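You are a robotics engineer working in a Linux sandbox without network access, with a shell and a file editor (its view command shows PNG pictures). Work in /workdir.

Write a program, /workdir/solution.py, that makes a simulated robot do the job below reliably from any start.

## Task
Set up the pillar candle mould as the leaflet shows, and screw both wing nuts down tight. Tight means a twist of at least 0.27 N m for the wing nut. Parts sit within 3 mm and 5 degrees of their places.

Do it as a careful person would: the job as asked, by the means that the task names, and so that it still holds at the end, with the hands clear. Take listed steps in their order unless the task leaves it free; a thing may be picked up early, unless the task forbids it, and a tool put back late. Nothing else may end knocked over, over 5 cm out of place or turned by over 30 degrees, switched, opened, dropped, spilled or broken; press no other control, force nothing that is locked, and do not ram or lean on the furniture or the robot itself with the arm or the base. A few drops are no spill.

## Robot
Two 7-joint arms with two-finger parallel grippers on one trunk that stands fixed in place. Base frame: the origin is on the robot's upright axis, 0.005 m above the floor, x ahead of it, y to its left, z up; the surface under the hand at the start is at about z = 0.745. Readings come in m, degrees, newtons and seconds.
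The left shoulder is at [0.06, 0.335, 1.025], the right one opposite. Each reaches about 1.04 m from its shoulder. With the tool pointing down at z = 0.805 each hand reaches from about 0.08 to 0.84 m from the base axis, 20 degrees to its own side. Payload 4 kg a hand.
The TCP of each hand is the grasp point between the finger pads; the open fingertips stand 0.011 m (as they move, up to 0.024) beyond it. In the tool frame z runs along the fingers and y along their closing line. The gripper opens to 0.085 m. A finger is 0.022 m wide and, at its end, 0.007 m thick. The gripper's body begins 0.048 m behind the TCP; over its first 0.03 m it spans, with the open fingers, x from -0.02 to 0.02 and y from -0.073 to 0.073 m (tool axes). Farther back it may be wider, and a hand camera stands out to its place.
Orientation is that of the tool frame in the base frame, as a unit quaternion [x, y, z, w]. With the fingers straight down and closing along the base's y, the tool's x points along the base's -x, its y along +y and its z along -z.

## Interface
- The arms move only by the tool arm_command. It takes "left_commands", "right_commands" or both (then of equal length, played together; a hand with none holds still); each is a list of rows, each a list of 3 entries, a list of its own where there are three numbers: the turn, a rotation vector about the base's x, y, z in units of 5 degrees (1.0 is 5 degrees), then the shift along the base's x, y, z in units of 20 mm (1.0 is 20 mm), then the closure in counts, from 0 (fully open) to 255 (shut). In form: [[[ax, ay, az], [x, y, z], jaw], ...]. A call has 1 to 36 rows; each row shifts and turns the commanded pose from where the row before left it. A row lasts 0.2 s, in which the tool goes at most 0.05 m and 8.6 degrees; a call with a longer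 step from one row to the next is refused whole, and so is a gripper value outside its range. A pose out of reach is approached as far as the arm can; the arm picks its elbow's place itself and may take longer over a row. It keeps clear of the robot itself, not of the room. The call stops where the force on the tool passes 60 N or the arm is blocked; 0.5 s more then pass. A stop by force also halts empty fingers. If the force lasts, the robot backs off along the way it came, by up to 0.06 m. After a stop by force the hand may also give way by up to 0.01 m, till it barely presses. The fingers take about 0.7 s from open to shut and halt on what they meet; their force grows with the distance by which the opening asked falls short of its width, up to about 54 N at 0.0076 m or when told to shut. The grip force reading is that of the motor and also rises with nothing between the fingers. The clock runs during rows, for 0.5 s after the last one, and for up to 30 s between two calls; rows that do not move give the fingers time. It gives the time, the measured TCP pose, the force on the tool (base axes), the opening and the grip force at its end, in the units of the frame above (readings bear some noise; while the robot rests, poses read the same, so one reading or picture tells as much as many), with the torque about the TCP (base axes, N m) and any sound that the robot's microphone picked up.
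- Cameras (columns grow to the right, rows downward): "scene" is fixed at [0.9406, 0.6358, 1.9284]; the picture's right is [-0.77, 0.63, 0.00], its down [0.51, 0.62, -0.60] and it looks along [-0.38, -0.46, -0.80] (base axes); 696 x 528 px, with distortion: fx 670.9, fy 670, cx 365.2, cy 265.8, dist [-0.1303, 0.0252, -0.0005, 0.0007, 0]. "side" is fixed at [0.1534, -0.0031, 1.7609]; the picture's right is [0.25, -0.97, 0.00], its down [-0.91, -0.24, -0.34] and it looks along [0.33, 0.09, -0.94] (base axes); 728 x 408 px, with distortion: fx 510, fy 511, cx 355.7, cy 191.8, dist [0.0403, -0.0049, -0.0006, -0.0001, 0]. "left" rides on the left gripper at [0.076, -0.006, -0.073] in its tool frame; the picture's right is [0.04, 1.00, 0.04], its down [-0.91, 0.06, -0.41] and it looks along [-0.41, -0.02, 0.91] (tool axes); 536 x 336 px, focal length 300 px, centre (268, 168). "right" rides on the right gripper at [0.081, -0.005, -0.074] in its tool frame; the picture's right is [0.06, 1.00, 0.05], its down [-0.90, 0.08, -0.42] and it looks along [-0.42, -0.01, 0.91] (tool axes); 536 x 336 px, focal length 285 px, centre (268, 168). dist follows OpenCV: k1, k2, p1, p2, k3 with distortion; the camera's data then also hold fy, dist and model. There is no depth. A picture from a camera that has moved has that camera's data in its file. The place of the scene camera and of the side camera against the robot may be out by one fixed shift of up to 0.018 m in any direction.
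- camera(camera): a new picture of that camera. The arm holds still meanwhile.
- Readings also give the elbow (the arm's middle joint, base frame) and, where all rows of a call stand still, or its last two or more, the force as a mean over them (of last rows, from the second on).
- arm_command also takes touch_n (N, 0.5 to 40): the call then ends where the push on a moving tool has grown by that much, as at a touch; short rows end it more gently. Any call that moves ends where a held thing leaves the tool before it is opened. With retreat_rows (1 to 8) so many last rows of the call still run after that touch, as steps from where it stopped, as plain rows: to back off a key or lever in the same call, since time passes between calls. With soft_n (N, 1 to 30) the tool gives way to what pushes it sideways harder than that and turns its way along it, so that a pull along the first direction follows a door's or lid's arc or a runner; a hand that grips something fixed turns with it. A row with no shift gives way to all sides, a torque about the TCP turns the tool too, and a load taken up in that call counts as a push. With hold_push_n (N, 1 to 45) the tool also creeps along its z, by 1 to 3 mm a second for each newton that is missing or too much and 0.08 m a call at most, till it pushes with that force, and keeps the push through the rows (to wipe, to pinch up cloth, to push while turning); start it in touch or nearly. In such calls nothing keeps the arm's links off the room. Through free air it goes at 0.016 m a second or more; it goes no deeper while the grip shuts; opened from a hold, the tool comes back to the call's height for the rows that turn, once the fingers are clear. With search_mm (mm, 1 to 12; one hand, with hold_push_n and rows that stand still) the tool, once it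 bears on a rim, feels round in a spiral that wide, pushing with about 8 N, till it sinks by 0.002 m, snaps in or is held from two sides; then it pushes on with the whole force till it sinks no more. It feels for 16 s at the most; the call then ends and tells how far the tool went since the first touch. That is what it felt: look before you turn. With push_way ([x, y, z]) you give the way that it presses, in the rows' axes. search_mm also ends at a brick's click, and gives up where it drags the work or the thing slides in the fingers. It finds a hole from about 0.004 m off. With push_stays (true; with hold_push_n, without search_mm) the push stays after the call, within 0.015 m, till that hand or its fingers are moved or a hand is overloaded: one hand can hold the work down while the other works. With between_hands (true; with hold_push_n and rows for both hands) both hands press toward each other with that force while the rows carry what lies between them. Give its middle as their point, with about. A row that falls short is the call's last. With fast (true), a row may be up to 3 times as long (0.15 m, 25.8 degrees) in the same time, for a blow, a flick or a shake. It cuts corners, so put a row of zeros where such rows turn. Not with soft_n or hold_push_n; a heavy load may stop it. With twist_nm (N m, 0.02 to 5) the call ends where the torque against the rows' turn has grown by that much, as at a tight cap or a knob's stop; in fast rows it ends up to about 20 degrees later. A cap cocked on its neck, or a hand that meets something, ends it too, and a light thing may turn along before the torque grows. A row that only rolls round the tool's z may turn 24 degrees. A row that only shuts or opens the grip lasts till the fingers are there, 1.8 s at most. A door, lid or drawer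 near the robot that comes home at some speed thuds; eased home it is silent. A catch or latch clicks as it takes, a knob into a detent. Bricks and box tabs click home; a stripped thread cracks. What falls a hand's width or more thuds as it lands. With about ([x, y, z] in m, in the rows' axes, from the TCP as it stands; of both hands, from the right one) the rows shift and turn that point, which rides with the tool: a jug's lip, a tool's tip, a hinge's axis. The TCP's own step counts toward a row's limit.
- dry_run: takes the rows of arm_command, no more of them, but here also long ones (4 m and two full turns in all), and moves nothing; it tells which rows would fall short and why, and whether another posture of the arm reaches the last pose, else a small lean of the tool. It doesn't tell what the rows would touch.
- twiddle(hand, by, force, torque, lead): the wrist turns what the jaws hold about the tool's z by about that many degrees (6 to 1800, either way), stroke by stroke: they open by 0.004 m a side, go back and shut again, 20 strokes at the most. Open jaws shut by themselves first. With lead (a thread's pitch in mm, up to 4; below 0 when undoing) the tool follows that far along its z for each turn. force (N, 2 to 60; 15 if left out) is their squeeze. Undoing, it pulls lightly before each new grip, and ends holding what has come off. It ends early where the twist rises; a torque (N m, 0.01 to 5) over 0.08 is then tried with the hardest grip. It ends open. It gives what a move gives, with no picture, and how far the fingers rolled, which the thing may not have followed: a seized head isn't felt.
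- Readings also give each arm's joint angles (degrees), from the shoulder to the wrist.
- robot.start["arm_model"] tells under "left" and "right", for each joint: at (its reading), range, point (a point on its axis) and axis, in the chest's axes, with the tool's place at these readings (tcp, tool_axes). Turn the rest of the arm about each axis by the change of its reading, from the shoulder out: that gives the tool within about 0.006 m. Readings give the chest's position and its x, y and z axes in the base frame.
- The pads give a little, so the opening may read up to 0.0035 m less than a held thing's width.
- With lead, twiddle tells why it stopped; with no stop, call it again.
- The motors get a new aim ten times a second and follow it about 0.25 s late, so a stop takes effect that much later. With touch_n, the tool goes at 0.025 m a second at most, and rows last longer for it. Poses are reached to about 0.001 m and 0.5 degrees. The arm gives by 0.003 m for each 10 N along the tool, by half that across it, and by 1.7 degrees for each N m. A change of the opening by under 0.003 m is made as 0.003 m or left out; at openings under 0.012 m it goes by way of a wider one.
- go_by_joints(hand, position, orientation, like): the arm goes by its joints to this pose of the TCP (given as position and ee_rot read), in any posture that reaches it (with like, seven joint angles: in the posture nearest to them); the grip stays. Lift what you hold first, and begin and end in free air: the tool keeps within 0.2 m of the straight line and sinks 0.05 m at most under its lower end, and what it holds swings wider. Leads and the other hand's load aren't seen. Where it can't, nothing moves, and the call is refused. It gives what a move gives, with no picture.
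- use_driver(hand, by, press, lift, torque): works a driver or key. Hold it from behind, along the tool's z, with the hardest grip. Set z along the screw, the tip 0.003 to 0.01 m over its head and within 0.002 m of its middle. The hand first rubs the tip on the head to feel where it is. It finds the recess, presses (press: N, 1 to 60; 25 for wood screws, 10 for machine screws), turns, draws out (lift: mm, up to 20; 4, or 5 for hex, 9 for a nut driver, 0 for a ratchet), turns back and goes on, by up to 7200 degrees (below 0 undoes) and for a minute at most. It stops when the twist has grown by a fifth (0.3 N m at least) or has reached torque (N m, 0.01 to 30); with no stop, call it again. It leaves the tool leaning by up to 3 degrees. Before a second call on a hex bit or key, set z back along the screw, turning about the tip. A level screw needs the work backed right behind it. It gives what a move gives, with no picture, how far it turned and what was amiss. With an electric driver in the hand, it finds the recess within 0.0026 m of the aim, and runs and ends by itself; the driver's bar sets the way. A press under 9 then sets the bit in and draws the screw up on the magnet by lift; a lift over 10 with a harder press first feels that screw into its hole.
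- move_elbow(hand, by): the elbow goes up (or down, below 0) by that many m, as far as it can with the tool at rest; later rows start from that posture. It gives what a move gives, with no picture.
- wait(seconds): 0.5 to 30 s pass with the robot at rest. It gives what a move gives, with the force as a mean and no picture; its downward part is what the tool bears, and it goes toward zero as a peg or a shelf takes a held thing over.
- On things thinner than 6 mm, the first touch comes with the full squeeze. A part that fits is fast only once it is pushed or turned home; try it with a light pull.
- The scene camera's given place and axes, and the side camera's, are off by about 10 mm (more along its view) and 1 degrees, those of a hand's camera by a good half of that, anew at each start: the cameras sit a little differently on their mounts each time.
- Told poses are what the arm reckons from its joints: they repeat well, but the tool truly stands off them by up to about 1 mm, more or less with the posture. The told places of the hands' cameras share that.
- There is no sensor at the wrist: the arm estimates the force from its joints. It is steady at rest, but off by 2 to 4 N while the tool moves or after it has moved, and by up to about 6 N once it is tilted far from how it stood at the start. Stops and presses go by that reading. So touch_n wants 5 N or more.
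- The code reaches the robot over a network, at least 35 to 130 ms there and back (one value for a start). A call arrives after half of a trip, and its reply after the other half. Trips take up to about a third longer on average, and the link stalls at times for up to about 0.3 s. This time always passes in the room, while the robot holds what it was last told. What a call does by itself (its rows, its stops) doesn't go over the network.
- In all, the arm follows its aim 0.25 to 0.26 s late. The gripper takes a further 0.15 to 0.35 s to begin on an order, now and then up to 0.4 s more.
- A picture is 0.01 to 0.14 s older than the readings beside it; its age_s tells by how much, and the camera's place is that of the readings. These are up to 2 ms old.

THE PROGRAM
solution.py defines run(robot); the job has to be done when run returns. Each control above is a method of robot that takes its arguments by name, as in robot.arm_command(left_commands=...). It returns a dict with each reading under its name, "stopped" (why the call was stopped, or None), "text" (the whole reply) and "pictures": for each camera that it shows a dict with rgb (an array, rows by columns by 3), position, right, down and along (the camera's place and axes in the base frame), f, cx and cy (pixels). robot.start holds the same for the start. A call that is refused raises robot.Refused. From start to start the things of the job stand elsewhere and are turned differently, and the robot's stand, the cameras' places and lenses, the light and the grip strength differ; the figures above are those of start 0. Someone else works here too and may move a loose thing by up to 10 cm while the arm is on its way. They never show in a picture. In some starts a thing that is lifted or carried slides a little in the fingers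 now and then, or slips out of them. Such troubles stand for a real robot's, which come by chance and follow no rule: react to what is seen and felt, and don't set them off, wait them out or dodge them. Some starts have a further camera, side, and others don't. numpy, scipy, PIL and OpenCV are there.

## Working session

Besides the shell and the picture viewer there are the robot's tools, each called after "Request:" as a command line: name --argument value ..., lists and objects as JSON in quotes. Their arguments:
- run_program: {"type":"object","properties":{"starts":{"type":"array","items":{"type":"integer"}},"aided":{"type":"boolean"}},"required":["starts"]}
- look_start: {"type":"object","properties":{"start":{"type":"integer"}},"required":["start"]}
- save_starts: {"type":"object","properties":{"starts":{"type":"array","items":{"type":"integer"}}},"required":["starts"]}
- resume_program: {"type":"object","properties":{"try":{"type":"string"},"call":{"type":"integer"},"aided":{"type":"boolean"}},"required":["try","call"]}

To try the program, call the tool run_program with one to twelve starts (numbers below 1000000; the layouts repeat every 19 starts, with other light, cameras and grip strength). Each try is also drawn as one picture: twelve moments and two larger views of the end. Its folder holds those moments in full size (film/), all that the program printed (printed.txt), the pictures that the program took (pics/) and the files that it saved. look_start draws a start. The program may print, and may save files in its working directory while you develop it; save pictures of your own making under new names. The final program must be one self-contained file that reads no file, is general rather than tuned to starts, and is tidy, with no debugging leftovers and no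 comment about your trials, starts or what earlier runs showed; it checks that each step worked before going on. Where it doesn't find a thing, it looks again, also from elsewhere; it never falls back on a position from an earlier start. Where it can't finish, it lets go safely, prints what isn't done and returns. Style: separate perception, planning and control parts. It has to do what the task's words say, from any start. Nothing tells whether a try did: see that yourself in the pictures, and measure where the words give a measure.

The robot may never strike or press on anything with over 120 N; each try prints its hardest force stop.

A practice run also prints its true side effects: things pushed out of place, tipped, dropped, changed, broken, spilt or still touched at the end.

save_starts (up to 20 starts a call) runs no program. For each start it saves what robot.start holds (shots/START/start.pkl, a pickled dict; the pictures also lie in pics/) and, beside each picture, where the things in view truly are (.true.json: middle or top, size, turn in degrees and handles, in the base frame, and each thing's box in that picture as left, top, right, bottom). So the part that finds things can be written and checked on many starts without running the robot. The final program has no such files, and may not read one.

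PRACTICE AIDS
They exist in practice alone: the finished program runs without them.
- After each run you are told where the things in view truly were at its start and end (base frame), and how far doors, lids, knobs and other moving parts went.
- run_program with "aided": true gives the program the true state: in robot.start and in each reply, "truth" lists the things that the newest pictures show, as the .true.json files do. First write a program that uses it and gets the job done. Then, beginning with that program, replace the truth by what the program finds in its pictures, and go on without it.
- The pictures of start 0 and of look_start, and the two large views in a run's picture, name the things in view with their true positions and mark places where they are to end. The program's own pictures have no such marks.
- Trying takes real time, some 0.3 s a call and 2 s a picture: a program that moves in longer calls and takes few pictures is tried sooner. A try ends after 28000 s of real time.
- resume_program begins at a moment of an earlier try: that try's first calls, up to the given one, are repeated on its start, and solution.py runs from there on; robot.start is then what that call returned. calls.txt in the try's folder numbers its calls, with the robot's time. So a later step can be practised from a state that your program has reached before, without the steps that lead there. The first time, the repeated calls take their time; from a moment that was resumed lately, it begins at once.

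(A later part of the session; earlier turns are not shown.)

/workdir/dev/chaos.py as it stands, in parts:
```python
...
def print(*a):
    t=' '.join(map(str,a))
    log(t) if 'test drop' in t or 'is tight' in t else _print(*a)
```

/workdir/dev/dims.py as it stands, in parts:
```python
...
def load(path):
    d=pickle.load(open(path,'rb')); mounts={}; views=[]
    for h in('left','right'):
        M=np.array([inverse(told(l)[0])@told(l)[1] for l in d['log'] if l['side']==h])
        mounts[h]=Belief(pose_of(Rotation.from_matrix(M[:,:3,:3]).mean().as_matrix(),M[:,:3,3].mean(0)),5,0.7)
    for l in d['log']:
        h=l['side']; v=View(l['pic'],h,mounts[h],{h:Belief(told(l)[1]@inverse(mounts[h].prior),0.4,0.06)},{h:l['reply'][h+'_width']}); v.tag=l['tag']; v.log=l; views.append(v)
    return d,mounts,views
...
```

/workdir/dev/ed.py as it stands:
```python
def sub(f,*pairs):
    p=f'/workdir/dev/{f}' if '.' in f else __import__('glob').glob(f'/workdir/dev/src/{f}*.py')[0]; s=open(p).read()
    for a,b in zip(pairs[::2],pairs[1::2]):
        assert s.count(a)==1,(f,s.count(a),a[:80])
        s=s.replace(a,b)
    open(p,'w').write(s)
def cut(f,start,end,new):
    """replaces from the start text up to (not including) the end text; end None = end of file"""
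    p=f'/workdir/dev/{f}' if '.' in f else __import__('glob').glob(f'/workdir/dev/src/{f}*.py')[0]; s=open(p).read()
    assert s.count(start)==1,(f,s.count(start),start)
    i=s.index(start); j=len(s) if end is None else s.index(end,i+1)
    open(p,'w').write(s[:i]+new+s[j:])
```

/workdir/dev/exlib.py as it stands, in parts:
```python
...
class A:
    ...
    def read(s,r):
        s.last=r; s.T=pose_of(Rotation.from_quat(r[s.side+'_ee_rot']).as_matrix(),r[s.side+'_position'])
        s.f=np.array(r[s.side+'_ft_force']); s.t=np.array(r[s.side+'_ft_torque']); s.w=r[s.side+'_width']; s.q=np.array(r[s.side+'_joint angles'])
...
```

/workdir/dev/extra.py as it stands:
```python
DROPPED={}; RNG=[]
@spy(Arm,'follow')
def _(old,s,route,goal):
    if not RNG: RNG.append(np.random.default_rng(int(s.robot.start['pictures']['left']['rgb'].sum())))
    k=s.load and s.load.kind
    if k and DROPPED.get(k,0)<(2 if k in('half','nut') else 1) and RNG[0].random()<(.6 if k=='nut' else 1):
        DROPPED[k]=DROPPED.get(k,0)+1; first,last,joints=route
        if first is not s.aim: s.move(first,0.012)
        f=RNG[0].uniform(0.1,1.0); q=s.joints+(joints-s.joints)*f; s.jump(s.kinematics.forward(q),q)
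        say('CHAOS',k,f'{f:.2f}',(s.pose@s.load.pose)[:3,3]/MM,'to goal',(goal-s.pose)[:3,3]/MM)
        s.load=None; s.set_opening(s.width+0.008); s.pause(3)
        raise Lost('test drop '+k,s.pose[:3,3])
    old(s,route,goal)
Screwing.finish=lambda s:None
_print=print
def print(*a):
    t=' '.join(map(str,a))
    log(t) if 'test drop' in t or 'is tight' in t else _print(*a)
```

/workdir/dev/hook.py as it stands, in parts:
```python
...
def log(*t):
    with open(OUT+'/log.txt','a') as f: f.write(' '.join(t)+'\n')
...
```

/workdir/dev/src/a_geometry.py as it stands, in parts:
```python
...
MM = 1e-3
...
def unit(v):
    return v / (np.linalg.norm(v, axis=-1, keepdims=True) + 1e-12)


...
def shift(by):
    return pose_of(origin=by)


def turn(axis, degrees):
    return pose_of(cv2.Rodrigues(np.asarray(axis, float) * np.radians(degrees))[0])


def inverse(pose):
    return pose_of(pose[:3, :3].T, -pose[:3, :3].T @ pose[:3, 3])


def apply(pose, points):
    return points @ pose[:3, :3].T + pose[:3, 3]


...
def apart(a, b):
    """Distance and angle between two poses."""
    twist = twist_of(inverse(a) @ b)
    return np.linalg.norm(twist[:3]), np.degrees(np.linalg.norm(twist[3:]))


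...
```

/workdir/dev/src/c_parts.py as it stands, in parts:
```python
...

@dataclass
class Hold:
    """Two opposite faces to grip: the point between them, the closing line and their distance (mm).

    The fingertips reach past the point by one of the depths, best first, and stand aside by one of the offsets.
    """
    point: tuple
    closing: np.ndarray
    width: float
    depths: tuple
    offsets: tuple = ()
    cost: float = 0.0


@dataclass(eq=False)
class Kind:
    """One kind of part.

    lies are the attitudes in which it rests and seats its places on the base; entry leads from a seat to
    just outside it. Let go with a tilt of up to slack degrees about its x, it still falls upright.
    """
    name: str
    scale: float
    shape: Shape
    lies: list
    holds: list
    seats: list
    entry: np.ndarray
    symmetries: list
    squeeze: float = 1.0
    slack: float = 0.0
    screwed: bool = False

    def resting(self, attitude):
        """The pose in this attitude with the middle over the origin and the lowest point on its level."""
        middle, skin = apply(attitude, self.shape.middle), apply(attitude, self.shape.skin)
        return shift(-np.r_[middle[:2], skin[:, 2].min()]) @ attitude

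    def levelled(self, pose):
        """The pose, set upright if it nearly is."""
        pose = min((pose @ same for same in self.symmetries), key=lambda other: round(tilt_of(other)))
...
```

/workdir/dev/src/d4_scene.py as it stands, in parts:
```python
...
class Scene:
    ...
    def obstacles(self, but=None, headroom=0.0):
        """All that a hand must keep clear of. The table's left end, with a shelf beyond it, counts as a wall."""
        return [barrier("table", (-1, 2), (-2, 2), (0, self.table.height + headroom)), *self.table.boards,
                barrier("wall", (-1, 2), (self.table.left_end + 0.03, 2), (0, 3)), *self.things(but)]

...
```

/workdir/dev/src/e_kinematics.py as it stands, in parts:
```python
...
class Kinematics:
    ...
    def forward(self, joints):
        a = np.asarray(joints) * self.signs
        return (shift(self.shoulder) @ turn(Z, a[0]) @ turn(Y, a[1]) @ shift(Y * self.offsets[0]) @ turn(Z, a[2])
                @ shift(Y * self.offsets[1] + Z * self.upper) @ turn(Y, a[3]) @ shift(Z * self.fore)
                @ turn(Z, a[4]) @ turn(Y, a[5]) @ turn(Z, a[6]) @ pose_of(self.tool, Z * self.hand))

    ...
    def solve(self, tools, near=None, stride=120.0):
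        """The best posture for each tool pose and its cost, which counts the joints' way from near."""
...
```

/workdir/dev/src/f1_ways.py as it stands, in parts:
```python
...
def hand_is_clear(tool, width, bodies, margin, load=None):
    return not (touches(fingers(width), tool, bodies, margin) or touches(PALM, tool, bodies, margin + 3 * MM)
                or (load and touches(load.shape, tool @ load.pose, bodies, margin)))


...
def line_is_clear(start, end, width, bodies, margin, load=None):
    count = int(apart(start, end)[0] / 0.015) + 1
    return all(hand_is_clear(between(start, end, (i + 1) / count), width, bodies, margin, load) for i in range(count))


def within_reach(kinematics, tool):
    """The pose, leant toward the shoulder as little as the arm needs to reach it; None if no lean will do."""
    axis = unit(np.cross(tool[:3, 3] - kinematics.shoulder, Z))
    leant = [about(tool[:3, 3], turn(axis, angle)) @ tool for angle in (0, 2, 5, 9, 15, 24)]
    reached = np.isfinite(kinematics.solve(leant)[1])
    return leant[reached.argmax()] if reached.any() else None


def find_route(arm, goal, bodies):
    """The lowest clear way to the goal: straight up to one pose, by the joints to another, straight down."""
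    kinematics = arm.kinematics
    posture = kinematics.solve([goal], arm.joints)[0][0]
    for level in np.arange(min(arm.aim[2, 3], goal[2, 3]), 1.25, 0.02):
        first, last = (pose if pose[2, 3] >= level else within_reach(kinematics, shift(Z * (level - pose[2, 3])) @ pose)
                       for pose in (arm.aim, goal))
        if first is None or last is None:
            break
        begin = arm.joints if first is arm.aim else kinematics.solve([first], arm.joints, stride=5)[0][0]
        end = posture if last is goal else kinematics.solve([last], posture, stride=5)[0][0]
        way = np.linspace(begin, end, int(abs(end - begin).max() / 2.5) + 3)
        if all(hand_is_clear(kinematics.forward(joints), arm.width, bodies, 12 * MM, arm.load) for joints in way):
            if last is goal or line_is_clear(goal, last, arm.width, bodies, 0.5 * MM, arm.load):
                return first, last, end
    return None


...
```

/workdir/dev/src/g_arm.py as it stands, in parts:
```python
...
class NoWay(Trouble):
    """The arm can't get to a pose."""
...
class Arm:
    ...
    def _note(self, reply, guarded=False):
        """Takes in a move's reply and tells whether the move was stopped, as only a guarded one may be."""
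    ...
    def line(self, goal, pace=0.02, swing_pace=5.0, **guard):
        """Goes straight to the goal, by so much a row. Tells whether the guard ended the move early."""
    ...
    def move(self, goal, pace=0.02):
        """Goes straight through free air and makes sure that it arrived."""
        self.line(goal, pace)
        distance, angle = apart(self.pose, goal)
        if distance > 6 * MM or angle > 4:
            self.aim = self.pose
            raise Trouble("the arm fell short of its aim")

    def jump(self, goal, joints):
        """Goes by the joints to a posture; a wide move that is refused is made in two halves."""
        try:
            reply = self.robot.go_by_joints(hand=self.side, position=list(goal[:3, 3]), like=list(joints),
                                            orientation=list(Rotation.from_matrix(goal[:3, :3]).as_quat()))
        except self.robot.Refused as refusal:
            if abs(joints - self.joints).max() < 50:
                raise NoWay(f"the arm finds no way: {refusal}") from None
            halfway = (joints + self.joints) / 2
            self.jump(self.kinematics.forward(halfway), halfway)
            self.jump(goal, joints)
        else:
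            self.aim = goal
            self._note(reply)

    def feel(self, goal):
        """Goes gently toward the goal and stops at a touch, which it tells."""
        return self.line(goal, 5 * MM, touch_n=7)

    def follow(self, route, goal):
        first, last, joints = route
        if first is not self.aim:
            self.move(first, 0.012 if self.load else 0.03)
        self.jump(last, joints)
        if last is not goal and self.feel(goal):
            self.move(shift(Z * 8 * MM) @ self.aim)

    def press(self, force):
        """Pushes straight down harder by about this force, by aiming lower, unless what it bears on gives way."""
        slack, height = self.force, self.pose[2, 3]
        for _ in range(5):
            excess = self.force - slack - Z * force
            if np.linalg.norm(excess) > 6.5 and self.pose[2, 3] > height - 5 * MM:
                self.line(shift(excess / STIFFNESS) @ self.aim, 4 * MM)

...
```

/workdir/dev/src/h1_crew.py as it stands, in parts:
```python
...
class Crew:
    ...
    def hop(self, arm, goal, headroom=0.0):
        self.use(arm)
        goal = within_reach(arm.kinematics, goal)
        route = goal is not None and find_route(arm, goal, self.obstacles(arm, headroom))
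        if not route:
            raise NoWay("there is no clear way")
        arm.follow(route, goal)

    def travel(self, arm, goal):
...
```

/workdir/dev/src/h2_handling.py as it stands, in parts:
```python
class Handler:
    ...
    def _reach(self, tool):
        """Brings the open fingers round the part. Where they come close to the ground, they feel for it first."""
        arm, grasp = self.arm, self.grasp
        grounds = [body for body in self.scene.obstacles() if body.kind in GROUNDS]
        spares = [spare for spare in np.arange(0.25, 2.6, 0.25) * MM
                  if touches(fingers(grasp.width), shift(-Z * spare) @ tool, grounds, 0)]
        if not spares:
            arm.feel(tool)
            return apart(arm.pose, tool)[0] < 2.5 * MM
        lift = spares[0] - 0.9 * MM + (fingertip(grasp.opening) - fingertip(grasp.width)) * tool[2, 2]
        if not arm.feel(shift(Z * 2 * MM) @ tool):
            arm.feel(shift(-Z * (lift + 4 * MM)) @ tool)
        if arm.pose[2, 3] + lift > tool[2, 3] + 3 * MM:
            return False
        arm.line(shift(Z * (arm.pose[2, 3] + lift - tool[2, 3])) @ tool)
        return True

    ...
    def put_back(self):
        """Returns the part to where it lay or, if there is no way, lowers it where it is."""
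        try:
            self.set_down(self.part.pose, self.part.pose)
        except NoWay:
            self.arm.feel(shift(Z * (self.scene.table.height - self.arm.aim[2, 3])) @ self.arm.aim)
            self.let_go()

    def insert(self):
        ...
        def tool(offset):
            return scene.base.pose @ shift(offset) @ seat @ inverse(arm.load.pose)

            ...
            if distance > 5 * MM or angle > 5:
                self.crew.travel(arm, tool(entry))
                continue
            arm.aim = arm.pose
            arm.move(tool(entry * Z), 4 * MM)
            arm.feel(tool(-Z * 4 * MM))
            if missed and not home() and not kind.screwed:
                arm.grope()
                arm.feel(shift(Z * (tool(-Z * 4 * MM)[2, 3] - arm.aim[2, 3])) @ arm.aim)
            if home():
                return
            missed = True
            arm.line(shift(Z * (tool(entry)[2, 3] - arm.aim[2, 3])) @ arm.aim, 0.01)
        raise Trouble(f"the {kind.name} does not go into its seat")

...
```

```bash
cd /workdir; rm -f dev/extra.py; cp -r dev/src /tmp/src_ctx6; cat dev/ed.py dev/smoke.py dev/replay.py dev/drops.py; sed -n 110,261p dev/src/d1_fit.py
```

```text
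def sub(f,*pairs):
    p=f'/workdir/dev/{f}' if '.' in f else __import__('glob').glob(f'/workdir/dev/src/{f}*.py')[0]; s=open(p).read()
    for a,b in zip(pairs[::2],pairs[1::2]):
        assert s.count(a)==1,(f,s.count(a),a[:80])
        s=s.replace(a,b)
    open(p,'w').write(s)
def cut(f,start,end,new):
    """replaces from the start text up to (not including) the end text; end None = end of file"""
    p=f'/workdir/dev/{f}' if '.' in f else __import__('glob').glob(f'/workdir/dev/src/{f}*.py')[0]; s=open(p).read()
    assert s.count(start)==1,(f,s.count(start),start)
    i=s.index(start); j=len(s) if end is None else s.index(end,i+1)
    open(p,'w').write(s[:i]+new+s[j:])
"""smoke.py RUN: plays a try's replies to the current solution.py until they diverge"""
import sys,os,pickle,shutil
sys.modules['sol']=type(sys)('sol'); G=sys.modules['sol'].__dict__
exec(compile(open('/workdir/solution.py').read(),'/workdir/solution.py','exec'),G)
d=pickle.load(open('/workdir/runs/'+sys.argv[1]+'/tape.pkl','rb'))
class End(BaseException): pass
class Dummy:
    class Refused(Exception): pass
    start=d['start']
    def __getattr__(s,n): raise End
shutil.rmtree('/tmp/ov',ignore_errors=True); G['OUT']='/tmp/ov'; G['End']=End; os.makedirs('/tmp/ov')
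if len(sys.argv)>2: exec(open(sys.argv[2]).read(),G)
try: G['plain_run'](G['Tape'](Dummy(),d['rec'],d['start']))
except (End,AssertionError) as e: print('end',G['NOW']['n'],e)
"""replay.py RUN [patch.py]: replays a try's tape with the try's own solution.py, offline"""
import sys,os,pickle
run_dir='/workdir/runs/'+sys.argv[1]
G={'__name__':'sol'}; sys.modules['sol']=type(sys)('sol'); G=sys.modules['sol'].__dict__
exec(compile(open(run_dir+'/solution.py').read(),run_dir+'/solution.py','exec'),G)
d=pickle.load(open(run_dir+'/tape.pkl','rb'))
class End(BaseException): pass
class Dummy:
    class Refused(Exception): pass
    start=d['start']
    def __getattr__(s,n): raise End
G['OUT']='/tmp/ov'; G['End']=End; os.makedirs('/tmp/ov',exist_ok=True); G['overlay']=lambda *a:None; G['say']=lambda *a:None
if len(sys.argv)>2: exec(open(sys.argv[2]).read(),G)
try: G['plain_run'](G['Tape'](Dummy(),d['rec'],d['start']))
except End: pass
import sys,pickle,re,glob,numpy as np
for f in sorted(glob.glob('/workdir/runs/%s*/ov/log.txt'%sys.argv[1])):
    L=open(f).read().split('\n'); ev=[i for i,l in enumerate(L) if 'left the tool' in l]
    if not ev or len(ev)>8: continue
    rec=pickle.load(open(f.replace('ov/log.txt','tape.pkl'),'rb'))['rec']
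    for i in ev:
        n=int(L[i].split()[0][1:]); h='left' if '(left' in L[i] else 'right'
        j=max(k for k in range(i) if ' pick ' in L[k]); m=int(L[j].split()[0][1:]); kind=[l for l in L[:i] if 'relocate' in l][-1].split()[3]
        pl=[l for l in L[:i] if ' plan ' in l][-1]; to=np.array(re.search(r'to \[(.*?)\]',pl).group(1).split(),float)
        p0,p1=(np.array(rec[k-1][2][h+'_position'])*1000 for k in (m,n)); nx=[l for l in L[i:] if 'relocate' in l]
        print(f.split('/')[3],kind,'rough'*('rough' in pl),f"dt {rec[n-1][2]['clock']-rec[m-1][2]['clock']:.1f} up {p1[2]-p0[2]:.0f} from source {np.linalg.norm((p1-p0)[:2]):.0f} to goal {np.linalg.norm((p1-to)[:2]):.0f}",nx[0].split()[-1] if nx else '')
        for body in bodies:
            for corners in body.shape.corners:
                pixels, depth = self.project(apply(self.pose_of(body), corners))
                if depth.min() > 0.01:
                    cv2.fillConvexPoly(mask, cv2.convexHull(np.round(pixels).astype(np.int32)), 1)
        return cv2.dilate(mask, disc(grown)) > 0

    def outline(self, body, others=()):
        """The body's edge points that show: places, pixels and the edges' normals in the picture."""
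        pose = self.pose_of(body)
        points, tangents = body.shape.edges_from(apply(inverse(pose), self.pose[:3, 3]))
        points, tangents = apply(pose, points), tangents @ pose[:3, :3].T
        pixels, depth = self.project(points)
        along = self.project(points + tangents * 1e-4)[0] - pixels
        shown = np.linalg.norm(along, axis=1) * depth / self.focal > 0.3e-4
        shown &= self.shows(points, [other for other in (*others, self.fingers) if other is not body])
        return points[shown], pixels[shown], unit(along[shown]) @ np.array([[0, 1], [-1, 0]])

    def find_edges(self, pixels, normals, reach):
        """For each pixel the way along its normal to the likeliest edge, and that edge's clarity (0 to 1)."""
        if not len(pixels):
            return np.zeros(0), np.zeros(0)
        steps = np.arange(-reach - 1.5, reach + 1.6, 0.5)
        places = pixels[:, None] + steps[:, None] * normals[:, None]
        sideways = (normals @ np.array([[0, 1.5], [-1.5, 0]]))[:, None]
        profile = sum(sample(smoothed(self), places + k * sideways) for k in (-1, 0, 1)) / 3
        slope = np.linalg.norm(profile[:, 4:] - profile[:, :-4], axis=2)
        before, here, after = slope[:, :-2], slope[:, 1:-1], slope[:, 2:]
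        offsets = steps[3:-3] + 0.25 * (after - before) / np.maximum(2 * here - before - after, 1e-6)
        floor = 4 + 0.06 * profile.mean(axis=(1, 2))[:, None]
        clarity = np.where((here >= before) & (here > after), np.clip(1 - floor / (here + 1e-6), 0, 1), 0)
        merit = clarity * here ** 0.3 * np.exp(-1.5 * (steps[3:-3] / reach) ** 2)
        best = np.arange(len(pixels)), merit.argmax(axis=1)
        return np.where(clarity[best] > 0, offsets[best], 0), clarity[best]


@lru_cache(maxsize=12)
def smoothed(view):
    return cv2.GaussianBlur(view.rgb.astype(np.float32), (0, 0), 0.6)


def sample(image, pixels):
    return cv2.remap(image, pixels.astype(np.float32), None, cv2.INTER_LINEAR, borderMode=cv2.BORDER_REPLICATE)


@lru_cache(maxsize=10)
def edge_maps(view):
    """For each of eight directions, how near each pixel is to a clear edge with that normal."""
    image = smoothed(view)
    gx, gy = (cv2.Sobel(image, -1, dx, 1 - dx, scale=1 / 8) for dx in (1, 0))
    cos, sin = (cv2.GaussianBlur(term.sum(axis=2), (0, 0), 0.7) for term in (gx * gx - gy * gy, 2 * gx * gy))
    strength, angle = np.sqrt((gx * gx + gy * gy).sum(axis=2)), np.arctan2(sin, cos) / 2
    pixels, normals = np.indices(angle.shape)[::-1].transpose(1, 2, 0), np.dstack([np.cos(angle), np.sin(angle)])
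    crest = (strength >= sample(strength, pixels + normals)) & (strength >= sample(strength, pixels - normals))
    clarity = crest * np.clip(1.3 - 1.3 * (2.5 + 0.03 * image.mean(axis=2)) / (strength + 1e-6), 0, 1)
    maps = np.zeros((8, *angle.shape), np.float32)
    for i in range(8):
        own = clarity * np.clip(1.6 - abs((angle * 8 / np.pi - i + 4) % 8 - 4), 0, 1)
        maps[i, 1:-1, 1:-1] = np.max([share * cv2.dilate(own, disc(radius))
                                      for radius, share in enumerate((1, 0.85, 0.5, 0.2))], axis=0)[1:-1, 1:-1]
    return maps - 0.6 * maps.mean(axis=0)


def disc(radius):
    return cv2.getStructuringElement(cv2.MORPH_ELLIPSE, (2 * int(radius) + 1,) * 2)


def lattice(reach, step):
    """The points of a square grid about the origin."""
    line = np.arange(-(reach // step), reach // step + 1) * step
    return np.stack(np.meshgrid(line, line), axis=-1).reshape(-1, 2)


def edge_support(view, columns, rows, normals):
    """The evidence that edges with these normals pass through the pixels, summed along the last axis."""
    maps = edge_maps(view)
    _, height, width = maps.shape
    layers = np.round(np.arctan2(normals[:, 1], normals[:, 0]) * 8 / np.pi).astype(np.int32) % 8
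    columns, rows = (np.clip(at + 0.5, 0, size - 1).astype(np.int32) for at, size in ((columns, width), (rows, height)))
    return maps.take((layers * height + rows) * width + columns).sum(axis=-1)


def match_edges(view, pixels, normals, reach):
    """As View.find_edges; beyond a reach of 8 pixels the outline is first slid as a whole."""
    if reach <= 8 or len(pixels) < 10:
        return view.find_edges(pixels, normals, min(reach, 8))
    slides, few = lattice(reach, 2), slice(None, None, len(pixels) // 150 + 1)
    support = edge_support(view, *(pixels[few].T[:, None] + slides.T[..., None]), normals[few])
    support = ndimage.gaussian_filter(support.reshape(int(np.sqrt(len(slides))), -1), 0.8).ravel()
    slide = slides[(support * (1 - 0.15 * (slides ** 2).sum(axis=1) / reach ** 2)).argmax()]
    miss, clarity = view.find_edges(pixels + slide, normals, 6)
    return miss + normals @ slide, clarity


def fit(sightings, free, others=(), reaches=(8, 5, 3, 2, 2), sized=None):
    """Moves the free beliefs until the bodies' edges lie on those in the pictures.

    sightings are pairs of a view and a body. The body given as sized may also grow or
    shrink; the factor by which it did is returned.
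    """
    column = {belief: slice(6 * i, 6 * i + 6) for i, belief in enumerate(free)}
    count, growth = 6 * len(free) + 1, 1.0
    for reach in reaches:
        rows, misses, weights = [], [], []
        for view, body in sightings:
            points, pixels, normals = view.outline(body, others)
            miss, clarity = match_edges(view, pixels, normals, reach)
            depth = view.project(points)[1]
            pull = np.c_[normals * view.focal, -((pixels - view.centre) * normals).sum(axis=1)]
            pull = pull / depth[:, None] @ view.pose[:3, :3].T
            links = [(view.mount, view.pose, -1), (body.belief, view.pose_of(body), 1)]
            if not body.held:
                links.append((view.stance, view.stance.pose, -1))
            row = np.zeros((len(points), count))
            for belief, pose, sign in links:
                if belief in column:
                    axes = pose[:3, :3] @ belief.pose[:3, :3].T
                    row[:, column[belief]] = sign * np.c_[pull @ axes, np.cross(points - pose[:3, 3], pull) @ axes]
            if body is sized:
                row[:, -1] = ((points - body.pose[:3, 3]) * pull).sum(axis=1)
            rows.append(row)
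            misses.append(miss)
            weights.append(clarity * min(1.0, 120 / (len(points) + 1)))
        rows, misses, weights = np.vstack(rows), np.concatenate(misses), np.concatenate(weights)
        stiffness = np.concatenate([belief.doubt() for belief in free] + [[0.05]]) ** -2
        drift = np.concatenate([belief.drift() for belief in free] + [[0]])
        change = np.zeros(count)
        for spread in np.geomspace(reach, max(0.5, reach / 5), 5):
            trust = weights / (1 + ((misses - rows @ change) / spread) ** 2) ** 1.5
            change = np.linalg.solve((rows.T * trust) @ rows + np.diag(stiffness),
                                     (rows.T * trust) @ misses - stiffness * drift)
        for belief in free:
            belief.correct(change[column[belief]])
        if sized:
            sized.shape = sized.shape.scaled(1 + change[-1])
            growth *= 1 + change[-1]
    return growth


def agreement(views, body, others=()):
    """The share of the body's visible edges that the pictures bear out; those in a rare direction weigh more."""
    found = total = 0.0
    for view in views:
        _, pixels, normals = view.outline(body, others)
        miss, clarity = view.find_edges(pixels, normals, 3)
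        spread = normals.T @ normals / (len(miss) + 1) + 0.03 * np.eye(2)
        weights = (normals @ np.linalg.inv(spread) * normals).sum(axis=1) / 1.9
        found += weights @ (np.minimum(1, 2 * clarity) * np.exp(-0.5 * miss ** 2))
        total += weights.sum()
    return found / (total + 10)
```

```bash
cd /workdir; cat dev/src/d2_table.py
```

```text
class Plan:
    """A grid over the table, as seen from above."""

    STEP, CORNER, SIZE = 0.002, np.array([0.15, -0.9]), (430, 900)

    @classmethod
    def places(cls, cells):
        return cls.CORNER + np.asarray(cells) * cls.STEP

    @classmethod
    def at(cls, layer, places):
        cells = np.round((np.asarray(places)[..., :2] - cls.CORNER) / cls.STEP).astype(int)
        cells = np.clip(cells, 0, np.array(cls.SIZE) - 1)
        return layer[cells[..., 0], cells[..., 1]]

    @classmethod
    def homography(cls, view, height):
        """From a cell's column and row, on the level at this height, to the view's pixels."""
        return view.lens @ np.c_[Y * cls.STEP, X * cls.STEP, np.r_[cls.CORNER, height] - view.pose[:3, 3]]

    @classmethod
    def laid_flat(cls, view, mask, height):
        """A picture's mask as it falls on the level at this height."""
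        return cv2.warpPerspective((mask & view.downward).astype(np.uint8), cls.homography(view, height),
                                   cls.SIZE[::-1], flags=cv2.WARP_INVERSE_MAP | cv2.INTER_LINEAR) > 0

    @classmethod
    def around(cls, place, radius):
        return np.linalg.norm(cls.places(np.indices(cls.SIZE).transpose(1, 2, 0)) - place[:2], axis=2) < radius

    @classmethod
    def footprint(cls, bodies):
        mask = np.zeros(cls.SIZE, np.uint8)
        for body in bodies:
            cells = (apply(body.pose, np.vstack(body.shape.corners))[:, :2] - cls.CORNER) / cls.STEP
            cv2.fillConvexPoly(mask, cv2.convexHull(np.round(cells[:, ::-1]).astype(np.int32)), 1)
        return mask > 0


@lru_cache(maxsize=8)
def tints(view):
    """For each pixel the logarithms of red over green, of blue over green, and of green."""
    red, green, blue = np.log(cv2.GaussianBlur(smoothed(view), (0, 0), 0.8) + 6).transpose(2, 0, 1)
    return np.dstack([red - green, blue - green, green])


@lru_cache(maxsize=8)
def materials(view):
    """Masks by colour. The table is the greenest of the common tints; the rest is told against it."""
    red, blue, green = tints(view).transpose(2, 0, 1)
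    clear = ~view.silhouette([view.fingers], 12)
    lit = clear & (green > np.log(60))
    counts = np.histogram2d(red[lit], blue[lit], 121, [[-0.605, 0.605]] * 2)[0]
    counts = ndimage.gaussian_filter(counts, 1.5)
    common = np.argwhere((counts == ndimage.maximum_filter(counts, 7)) & (counts >= 0.25 * counts.max())) / 100 - 0.6
    tint = common[(common @ [1, 0.5]).argmin()]
    warmth, blueness = red - tint[0], blue - tint[1]
    table = clear & (np.hypot(warmth, blueness) < 0.07)
    light, other = green - np.median(green[table]), clear & ~table
    return {"table": table & (light > -0.5),
            "blue": other & (blueness - warmth > 0.13) & (blueness > 0.13),
            "dark": other & (light < -0.2) & (warmth > 0.07) & (warmth > blueness) & (blueness > -0.06),
            "wood": other & (light > -0.25) & (warmth > 0.12) & (warmth - blueness > 0.17)}


def largest_patch(mask, radius):
    """The largest patch of the mask once all that is narrower than twice the radius is gone."""
    labels, count = ndimage.label(cv2.morphologyEx(mask.astype(np.uint8), cv2.MORPH_OPEN, disc(radius / Plan.STEP)))
    return labels == (np.bincount(labels.ravel())[1:].argmax() + 1 if count else -1)


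def seen_as(material, views, height):
    return np.any([Plan.laid_flat(view, materials(view)[material], height) for view in views], axis=0)


def rectangle_of(patch):
    """Middle, sides and yaw of the rectangle on which most of the patch's rim lies."""
    def profiles(yaw):
        local = (rim - middle) @ turn(Z, yaw)[:2, :2]
        return np.array([ndimage.gaussian_filter1d(np.histogram(along, 500, (-0.25, 0.25))[0] * 1.0, 1.5)
                         for along in local.T])

    rim = Plan.places(np.argwhere(patch & ~ndimage.binary_erosion(patch)))
    middle = rim.mean(axis=0)
    yaw = max(np.arange(-45, 45, 0.25), key=lambda angle: (profiles(angle) ** 2).sum())
    ends = (profiles(yaw).reshape(2, 2, 250).argmax(axis=2) + [-250, 1]) * MM
    return middle + turn(Z, yaw)[:2, :2] @ ends.mean(axis=1), np.ptp(ends, axis=1), yaw


def find_board(material, views, height, covered):
    patch = largest_patch(ndimage.binary_fill_holes(seen_as(material, views, height + BOARD * MM) & covered), 0.02)
    if patch.sum() * Plan.STEP ** 2 < 0.02:
        return None
    middle, sides, yaw = rectangle_of(patch)
    return Body("board", Shape(6).prism(*block(*sides / MM, (0, BOARD))), Belief(shift([*middle, height]) @ turn(Z, yaw)))


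def barrier(kind, xs, ys, zs):
    """A plain block in the base frame, given in metres."""
    return Body(kind, Shape(1e4).solid(*block(*np.array([xs, ys, zs]) / MM)), Belief(np.eye(4)))


class Table:
    """The table's top as a mask of the plan, with the two boards on it."""

    def __init__(self, views, height):
        bare = seen_as("table", views, height)
        cells = np.argwhere(largest_patch(bare, 0.004))[:, ::-1].astype(np.int32)
        if not len(cells):
            raise Trouble("the table is not to be seen")
        self.height, self.top = height, cv2.fillConvexPoly(np.zeros(Plan.SIZE, np.uint8), cv2.convexHull(cells), 1) > 0
        self.dark, self.wood = (find_board(material, views, height, self.top & ~bare) for material in ("dark", "wood"))
        self.boards = [board for board in (self.dark, self.wood) if board]
        self.slab = barrier("table", (-1, 2), (-2, 2), (0, height))
        self.raised = Plan.footprint(self.boards)
        self.bare = cv2.morphologyEx(bare.astype(np.uint8), cv2.MORPH_CLOSE, disc(4)) > 0
        self.left_end = Plan.places(np.median([np.flatnonzero(row)[-1] for row in self.top[:300] if row.any()]))[1]

    def ground(self, place):
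        return self.height + BOARD * MM * Plan.at(self.raised, place)

    def seen_in(self, view):
        """The pixels that show the top or what stands before it."""
        return view.downward & (cv2.warpPerspective(self.top.astype(np.uint8), Plan.homography(view, self.height),
                                                    view.rgb.shape[1::-1]) > 0)
```

```bash
cd /workdir; for p in 01 020 021 022 023 024 025 026; do python3 dev/drops.py $p 2>/dev/null; done; df -h /workdir | tail -1; du -sh runs
```

```text
023_start21 nut  dt 16.8 up 199 from source 57 to goal 86 t114/114
023_start23 pin  dt 4.4 up 141 from source 67 to goal 333 t0/0
023_start23 nut  dt 1.4 up 40 from source 0 to goal 108 t93/93
025_start25 half rough dt 1.5 up 20 from source 0 to goal 14 t0/0
025_start28 half rough dt 1.2 up 20 from source 0 to goal 16 t0/0
025_start37 half  dt 6.2 up 143 from source 46 to goal 162 t0/0
026_start39 pin  dt 4.2 up 119 from source 108 to goal 260 t0/0
026_start39 half  dt 1.7 up 63 from source 0 to goal 208 t0/0
026_start40 pin  dt 2.1 up 97 from source 0 to goal 333 t0/0
026_start44 pin  dt 4.5 up 127 from source 70 to goal 286 t0/0
026_start64 half  dt 1.4 up 50 from source 0 to goal 395 t89/90
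026_start64 half  dt 5.4 up 147 from source 116 to goal 61 t0/0
026_start64 half  dt 1.8 up 62 from source 1 to goal 305 t91/90
/dev/vda        252G  7.7G   74G  10% /
6.1G	runs
```

```bash
cd /workdir; cat > /tmp/ra.py <<'E'
import glob,re,collections,numpy as np
D=collections.defaultdict(list)
for f in glob.glob('runs/02[567]*/ov/log.txt'):
    for l in open(f):
        if ' seat True ' in l:
            k=l.split()[4]
            for m,a in re.findall(r'(pin|half|band|bar|nut) (\d\.\d\d)',l.split('mould True')[1]): D[k,m].append(float(a))
for k,v in sorted(D.items()): print(k,len(v),np.percentile(v,[0,5,50]).round(2))
E
python3 /tmp/ra.py
```

```text
('band', 'half') 52 [0.4  0.51 0.72]
('band', 'pin') 26 [0.44 0.52 0.71]
('bar', 'band') 25 [0.53 0.64 0.77]
('bar', 'half') 50 [0.57 0.59 0.73]
('bar', 'pin') 25 [0.   0.19 0.4 ]
('half', 'half') 28 [0.42 0.57 0.74]
('half', 'pin') 61 [0.54 0.63 0.74]
```

```bash
cd /workdir/dev; cat > /tmp/e.py <<'E'
from ed import *
cut('f1','def find_route','@lru_cache','''@dataclass
class Route:
    """Straight up to first, through the postures of the way to last, and straight down to the goal."""
    first: np.ndarray
    way: np.ndarray
    last: np.ndarray
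    goal: np.ndarray


def find_route(arm, goal, bodies, before=None):
    """The lowest clear route to the goal, from where the arm is or from the end of the route before; or None."""
    kinematics, goal = arm.kinematics, within_reach(arm.kinematics, goal)
    if goal is None:
        return None
    start, joints = (before.goal, before.way[-1]) if before else (arm.aim, arm.joints)
    posture = kinematics.solve([goal], joints)[0][0]
    for level in np.arange(min(start[2, 3], goal[2, 3]), 1.25, 0.02):
        first, last = (pose if pose[2, 3] >= level else within_reach(kinematics, at_height(pose, level))
                       for pose in (start, goal))
        if first is None or last is None:
            break
        begin = joints if first is start else kinematics.solve([first], joints, stride=5)[0][0]
        end = posture if last is goal else kinematics.solve([last], posture, stride=5)[0][0]
        way = np.linspace(begin, end, int(abs(end - begin).max() / 2.5) + 3)
        if all(hand_is_clear(kinematics.forward(step), arm.width, bodies, 12 * MM, arm.load) for step in way):
            if last is goal or line_is_clear(goal, last, arm.width, bodies, 0.5 * MM, arm.load):
                return Route(first, way, last, goal)
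    return None


def find_routes(arm, goal, bodies):
    """Routes that lead to the goal one after the other. A load stays low, where a fall would do it least harm."""
    def exposure(routes):
        tools = [arm.aim, *(arm.kinematics.forward(step) for route in routes for step in route.way), goal]
        places = np.array([apply(tool, arm.load.middle) for tool in tools])
        heights = places[:, 2] - places[[0, -1], 2].min() + 0.03
        return np.linalg.norm(np.diff(places, axis=0), axis=1) @ (heights[1:] + heights[:-1]) * (9 + len(routes))

    direct = find_route(arm, goal, bodies)
    if not direct or not arm.load:
        return direct and [direct]
    options, back = [[direct]], (arm.aim - goal)[:3, 3] * [1, 1, 0]
    for angle in range(-60, 61, 30) if np.linalg.norm(back) > 0.17 else ():
        beside = shift(0.14 * apply(turn(Z, angle), unit(back))) @ at_height(goal, arm.aim[2, 3])
        low = find_route(arm, beside, bodies)
        if low:
            low.goal = low.last
            options.append([low, find_route(arm, goal, bodies, low)])
    return min(filter(all, options), key=exposure)


''')
sub('a_','''def inverse(pose):''','''def at_height(pose, height):
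    return shift(Z * (height - pose[2, 3])) @ pose


def inverse(pose):''')
cut('g_','    def jump(','    def feel(','''    def jump(self, goal, joints):
        """Goes by the joints to a posture. A move that bulges or is refused is made in two halves."""
        halfway = (joints + self.joints) / 2
        middle = self.kinematics.forward(halfway)
        bulge = (middle - (self.pose + goal) / 2)[:3, 3]
        if bulge[2] > -0.035 and np.linalg.norm(bulge) < 0.15:
            try:
                reply = self.robot.go_by_joints(hand=self.side, position=list(goal[:3, 3]), like=list(joints),
                                                orientation=list(Rotation.from_matrix(goal[:3, :3]).as_quat()))
                self.aim = goal
                self._note(reply)
                return
            except self.robot.Refused as refusal:
                if abs(joints - self.joints).max() < 50:
                    raise NoWay(f"the arm finds no way: {refusal}") from None
        self.jump(middle, halfway)
        self.jump(goal, joints)

''')
cut('g_','    def follow(','    def press(','''    def follow(self, route):
        if route.first is not self.aim:
            self.move(route.first, 0.012 if self.load else 0.03)
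        self.jump(route.last, route.way[-1])
        if route.last is not route.goal and self.feel(route.goal):
            self.move(shift(Z * 8 * MM) @ self.aim)

''')
sub('h1','''        goal = within_reach(arm.kinematics, goal)
        route = goal is not None and find_route(arm, goal, self.obstacles(arm, headroom))
        if not route:
            raise NoWay("there is no clear way")
        arm.follow(route, goal)
''','''        routes = find_routes(arm, goal, self.obstacles(arm, headroom))
        if not routes:
            raise NoWay("there is no clear way")
        for route in routes:
            arm.follow(route)
''')
sub('h2','arm.line(shift(Z * (arm.pose[2, 3] + lift - tool[2, 3])) @ tool)','arm.line(at_height(tool, arm.pose[2, 3] + lift))',
 'self.arm.feel(shift(Z * (self.scene.table.height - self.arm.aim[2, 3])) @ self.arm.aim)','self.arm.feel(at_height(self.arm.aim, self.scene.table.height))',
 'arm.feel(shift(Z * (tool(-Z * 4 * MM)[2, 3] - arm.aim[2, 3])) @ arm.aim)','arm.feel(at_height(arm.aim, tool(-Z * 4 * MM)[2, 3]))',
 'arm.line(shift(Z * (tool(entry)[2, 3] - arm.aim[2, 3])) @ arm.aim, 0.01)','arm.line(at_height(arm.aim, tool(entry)[2, 3]), 0.01)')
E
PYTHONPATH=. python3 /tmp/e.py; cd ..; cat > /tmp/p_low.py <<'E'
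# evaluates the new routes on an old run's replay
import glob as _g, types as _t
NEW=_t.ModuleType('new'); sys.modules['new']=NEW
exec(''.join(open(f).read() for f in sorted(_g.glob('/workdir/dev/src/*.py'))),NEW.__dict__)
_fr=find_route
def find_route(arm,goal,bodies):
    if arm.load and apart(arm.aim,goal)[0]>0.05:
        t0=time.process_time(); R=NEW.find_routes(arm,goal,bodies); t=time.process_time()-t0; D=NEW.find_route(arm,goal,bodies)
        def prof(routes):
            tools=[arm.aim,*(arm.kinematics.forward(s) for r in routes for s in r.way),goal]
            P=np.array([apply(x,arm.load.middle) for x in tools]); s=np.r_[0,np.linalg.norm(np.diff(P,axis=0),axis=1).cumsum()]
            return ' '.join(f'{h:3.0f}' for h in np.interp(np.arange(.04,.33,.04),s,P[:,2]-P[0,2])/MM)+f' L{s[-1]/MM:.0f}'
        if R: builtins.print(f'{arm.load.kind:5s} d{np.linalg.norm((arm.aim-goal)[:2,3])/MM:.0f}',prof([D]),'|',len(R),prof(R),f'{t:.1f}s',flush=True)
    return _fr(arm,goal,bodies)
E
export OMP_NUM_THREADS=1 OPENBLAS_NUM_THREADS=1; (python3 dev/replay.py 026_start42 /tmp/p_low.py > /tmp/a.txt 2>&1 &  python3 dev/replay.py 026_start44 /tmp/p_low.py > /tmp/b.txt 2>&1; wait); cat /tmp/a.txt /tmp/b.txt
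```

```text
pin   d396  40  80 120 140 140 139 139 139 L672 | 2  20  19  18  18  19  19  21  35 L454 0.3s
half  d253  40  80 120 142 144 145 145 144 L523 | 2  20  20  20  46  86 126 138 138 L511 0.5s
half  d434  40  80 120 141 142 143 143 143 L718 | 2  40  36  32  31  30  32  34  38 L692 0.7s
band  d253  40  80 120 140 140 139 139 139 L427 | 2  17  15  18  46  86 126 140 140 L424 0.9s
bar   d294  40  80 120 140 140 141 141 141 L464 | 2  20  20  21  21  41  81 121 142 L460 0.5s
nut   d329  40  80 120 142 146 149 150 151 L492 | 2  20  20  20  20  20  20  20  26 L585 1.2s
#422 A wing nut is tight.
nut   d67  20  20  16  16  16  16  16  16 L91 | 1  20  20  16  16  16  16  16  16 L91 0.0s
#484 Setback: the nut is not where it was thought to be.
nut   d378  40  80 120 160 159 159 159 160 L566 | 2  40  54  44  39  36  37  41  47 L656 2.2s
#656 A wing nut is tight.
#660 The mould is set up and both wing nuts are tight.
pin   d349  40  80 120 123 126 127 128 128 L591 | 2  40  80 103 107 110 111 111 109 L590 0.6s
#83 Setback: the part left the fingers.
pin   d314  40  80 120 123 125 127 127 126 L550 | 2  40  80 103 107 110 110 109 106 L556 0.6s
half  d166  40  80 120 121 121 121 120  93 L398 | 1  40  80 120 121 121 121 120  93 L398 0.1s
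half  d180  40  80 120 142 145 146 144 140 L448 | 2  19  40  80 120 136 137 136 130 L436 0.4s
band  d432  40  80 120 141 142 143 144 144 L633 | 2  20  20  20  20  20  20  20  20 L676 0.5s
bar   d379  40  80 120 118 117 116 116 116 L456 | 2  19  17  15  15  16  17  19  35 L556 1.5s
nut   d472  40  80 120 140 140 140 140 140 L651 | 2  40  37  35  34  33  33  34  35 L666 1.2s
#430 A wing nut is tight.
nut   d64  40  38  18  18  18  18  18  18 L119 | 1  40  38  18  18  18  18  18  18 L119 0.0s
nut   d200  40  80 120 143 147 147 146 143 L371 | 2  19  20  60 100 140 140 140 140 L364 0.6s
#635 A wing nut is tight.
#640 The mould is set up and both wing nuts are tight.
```

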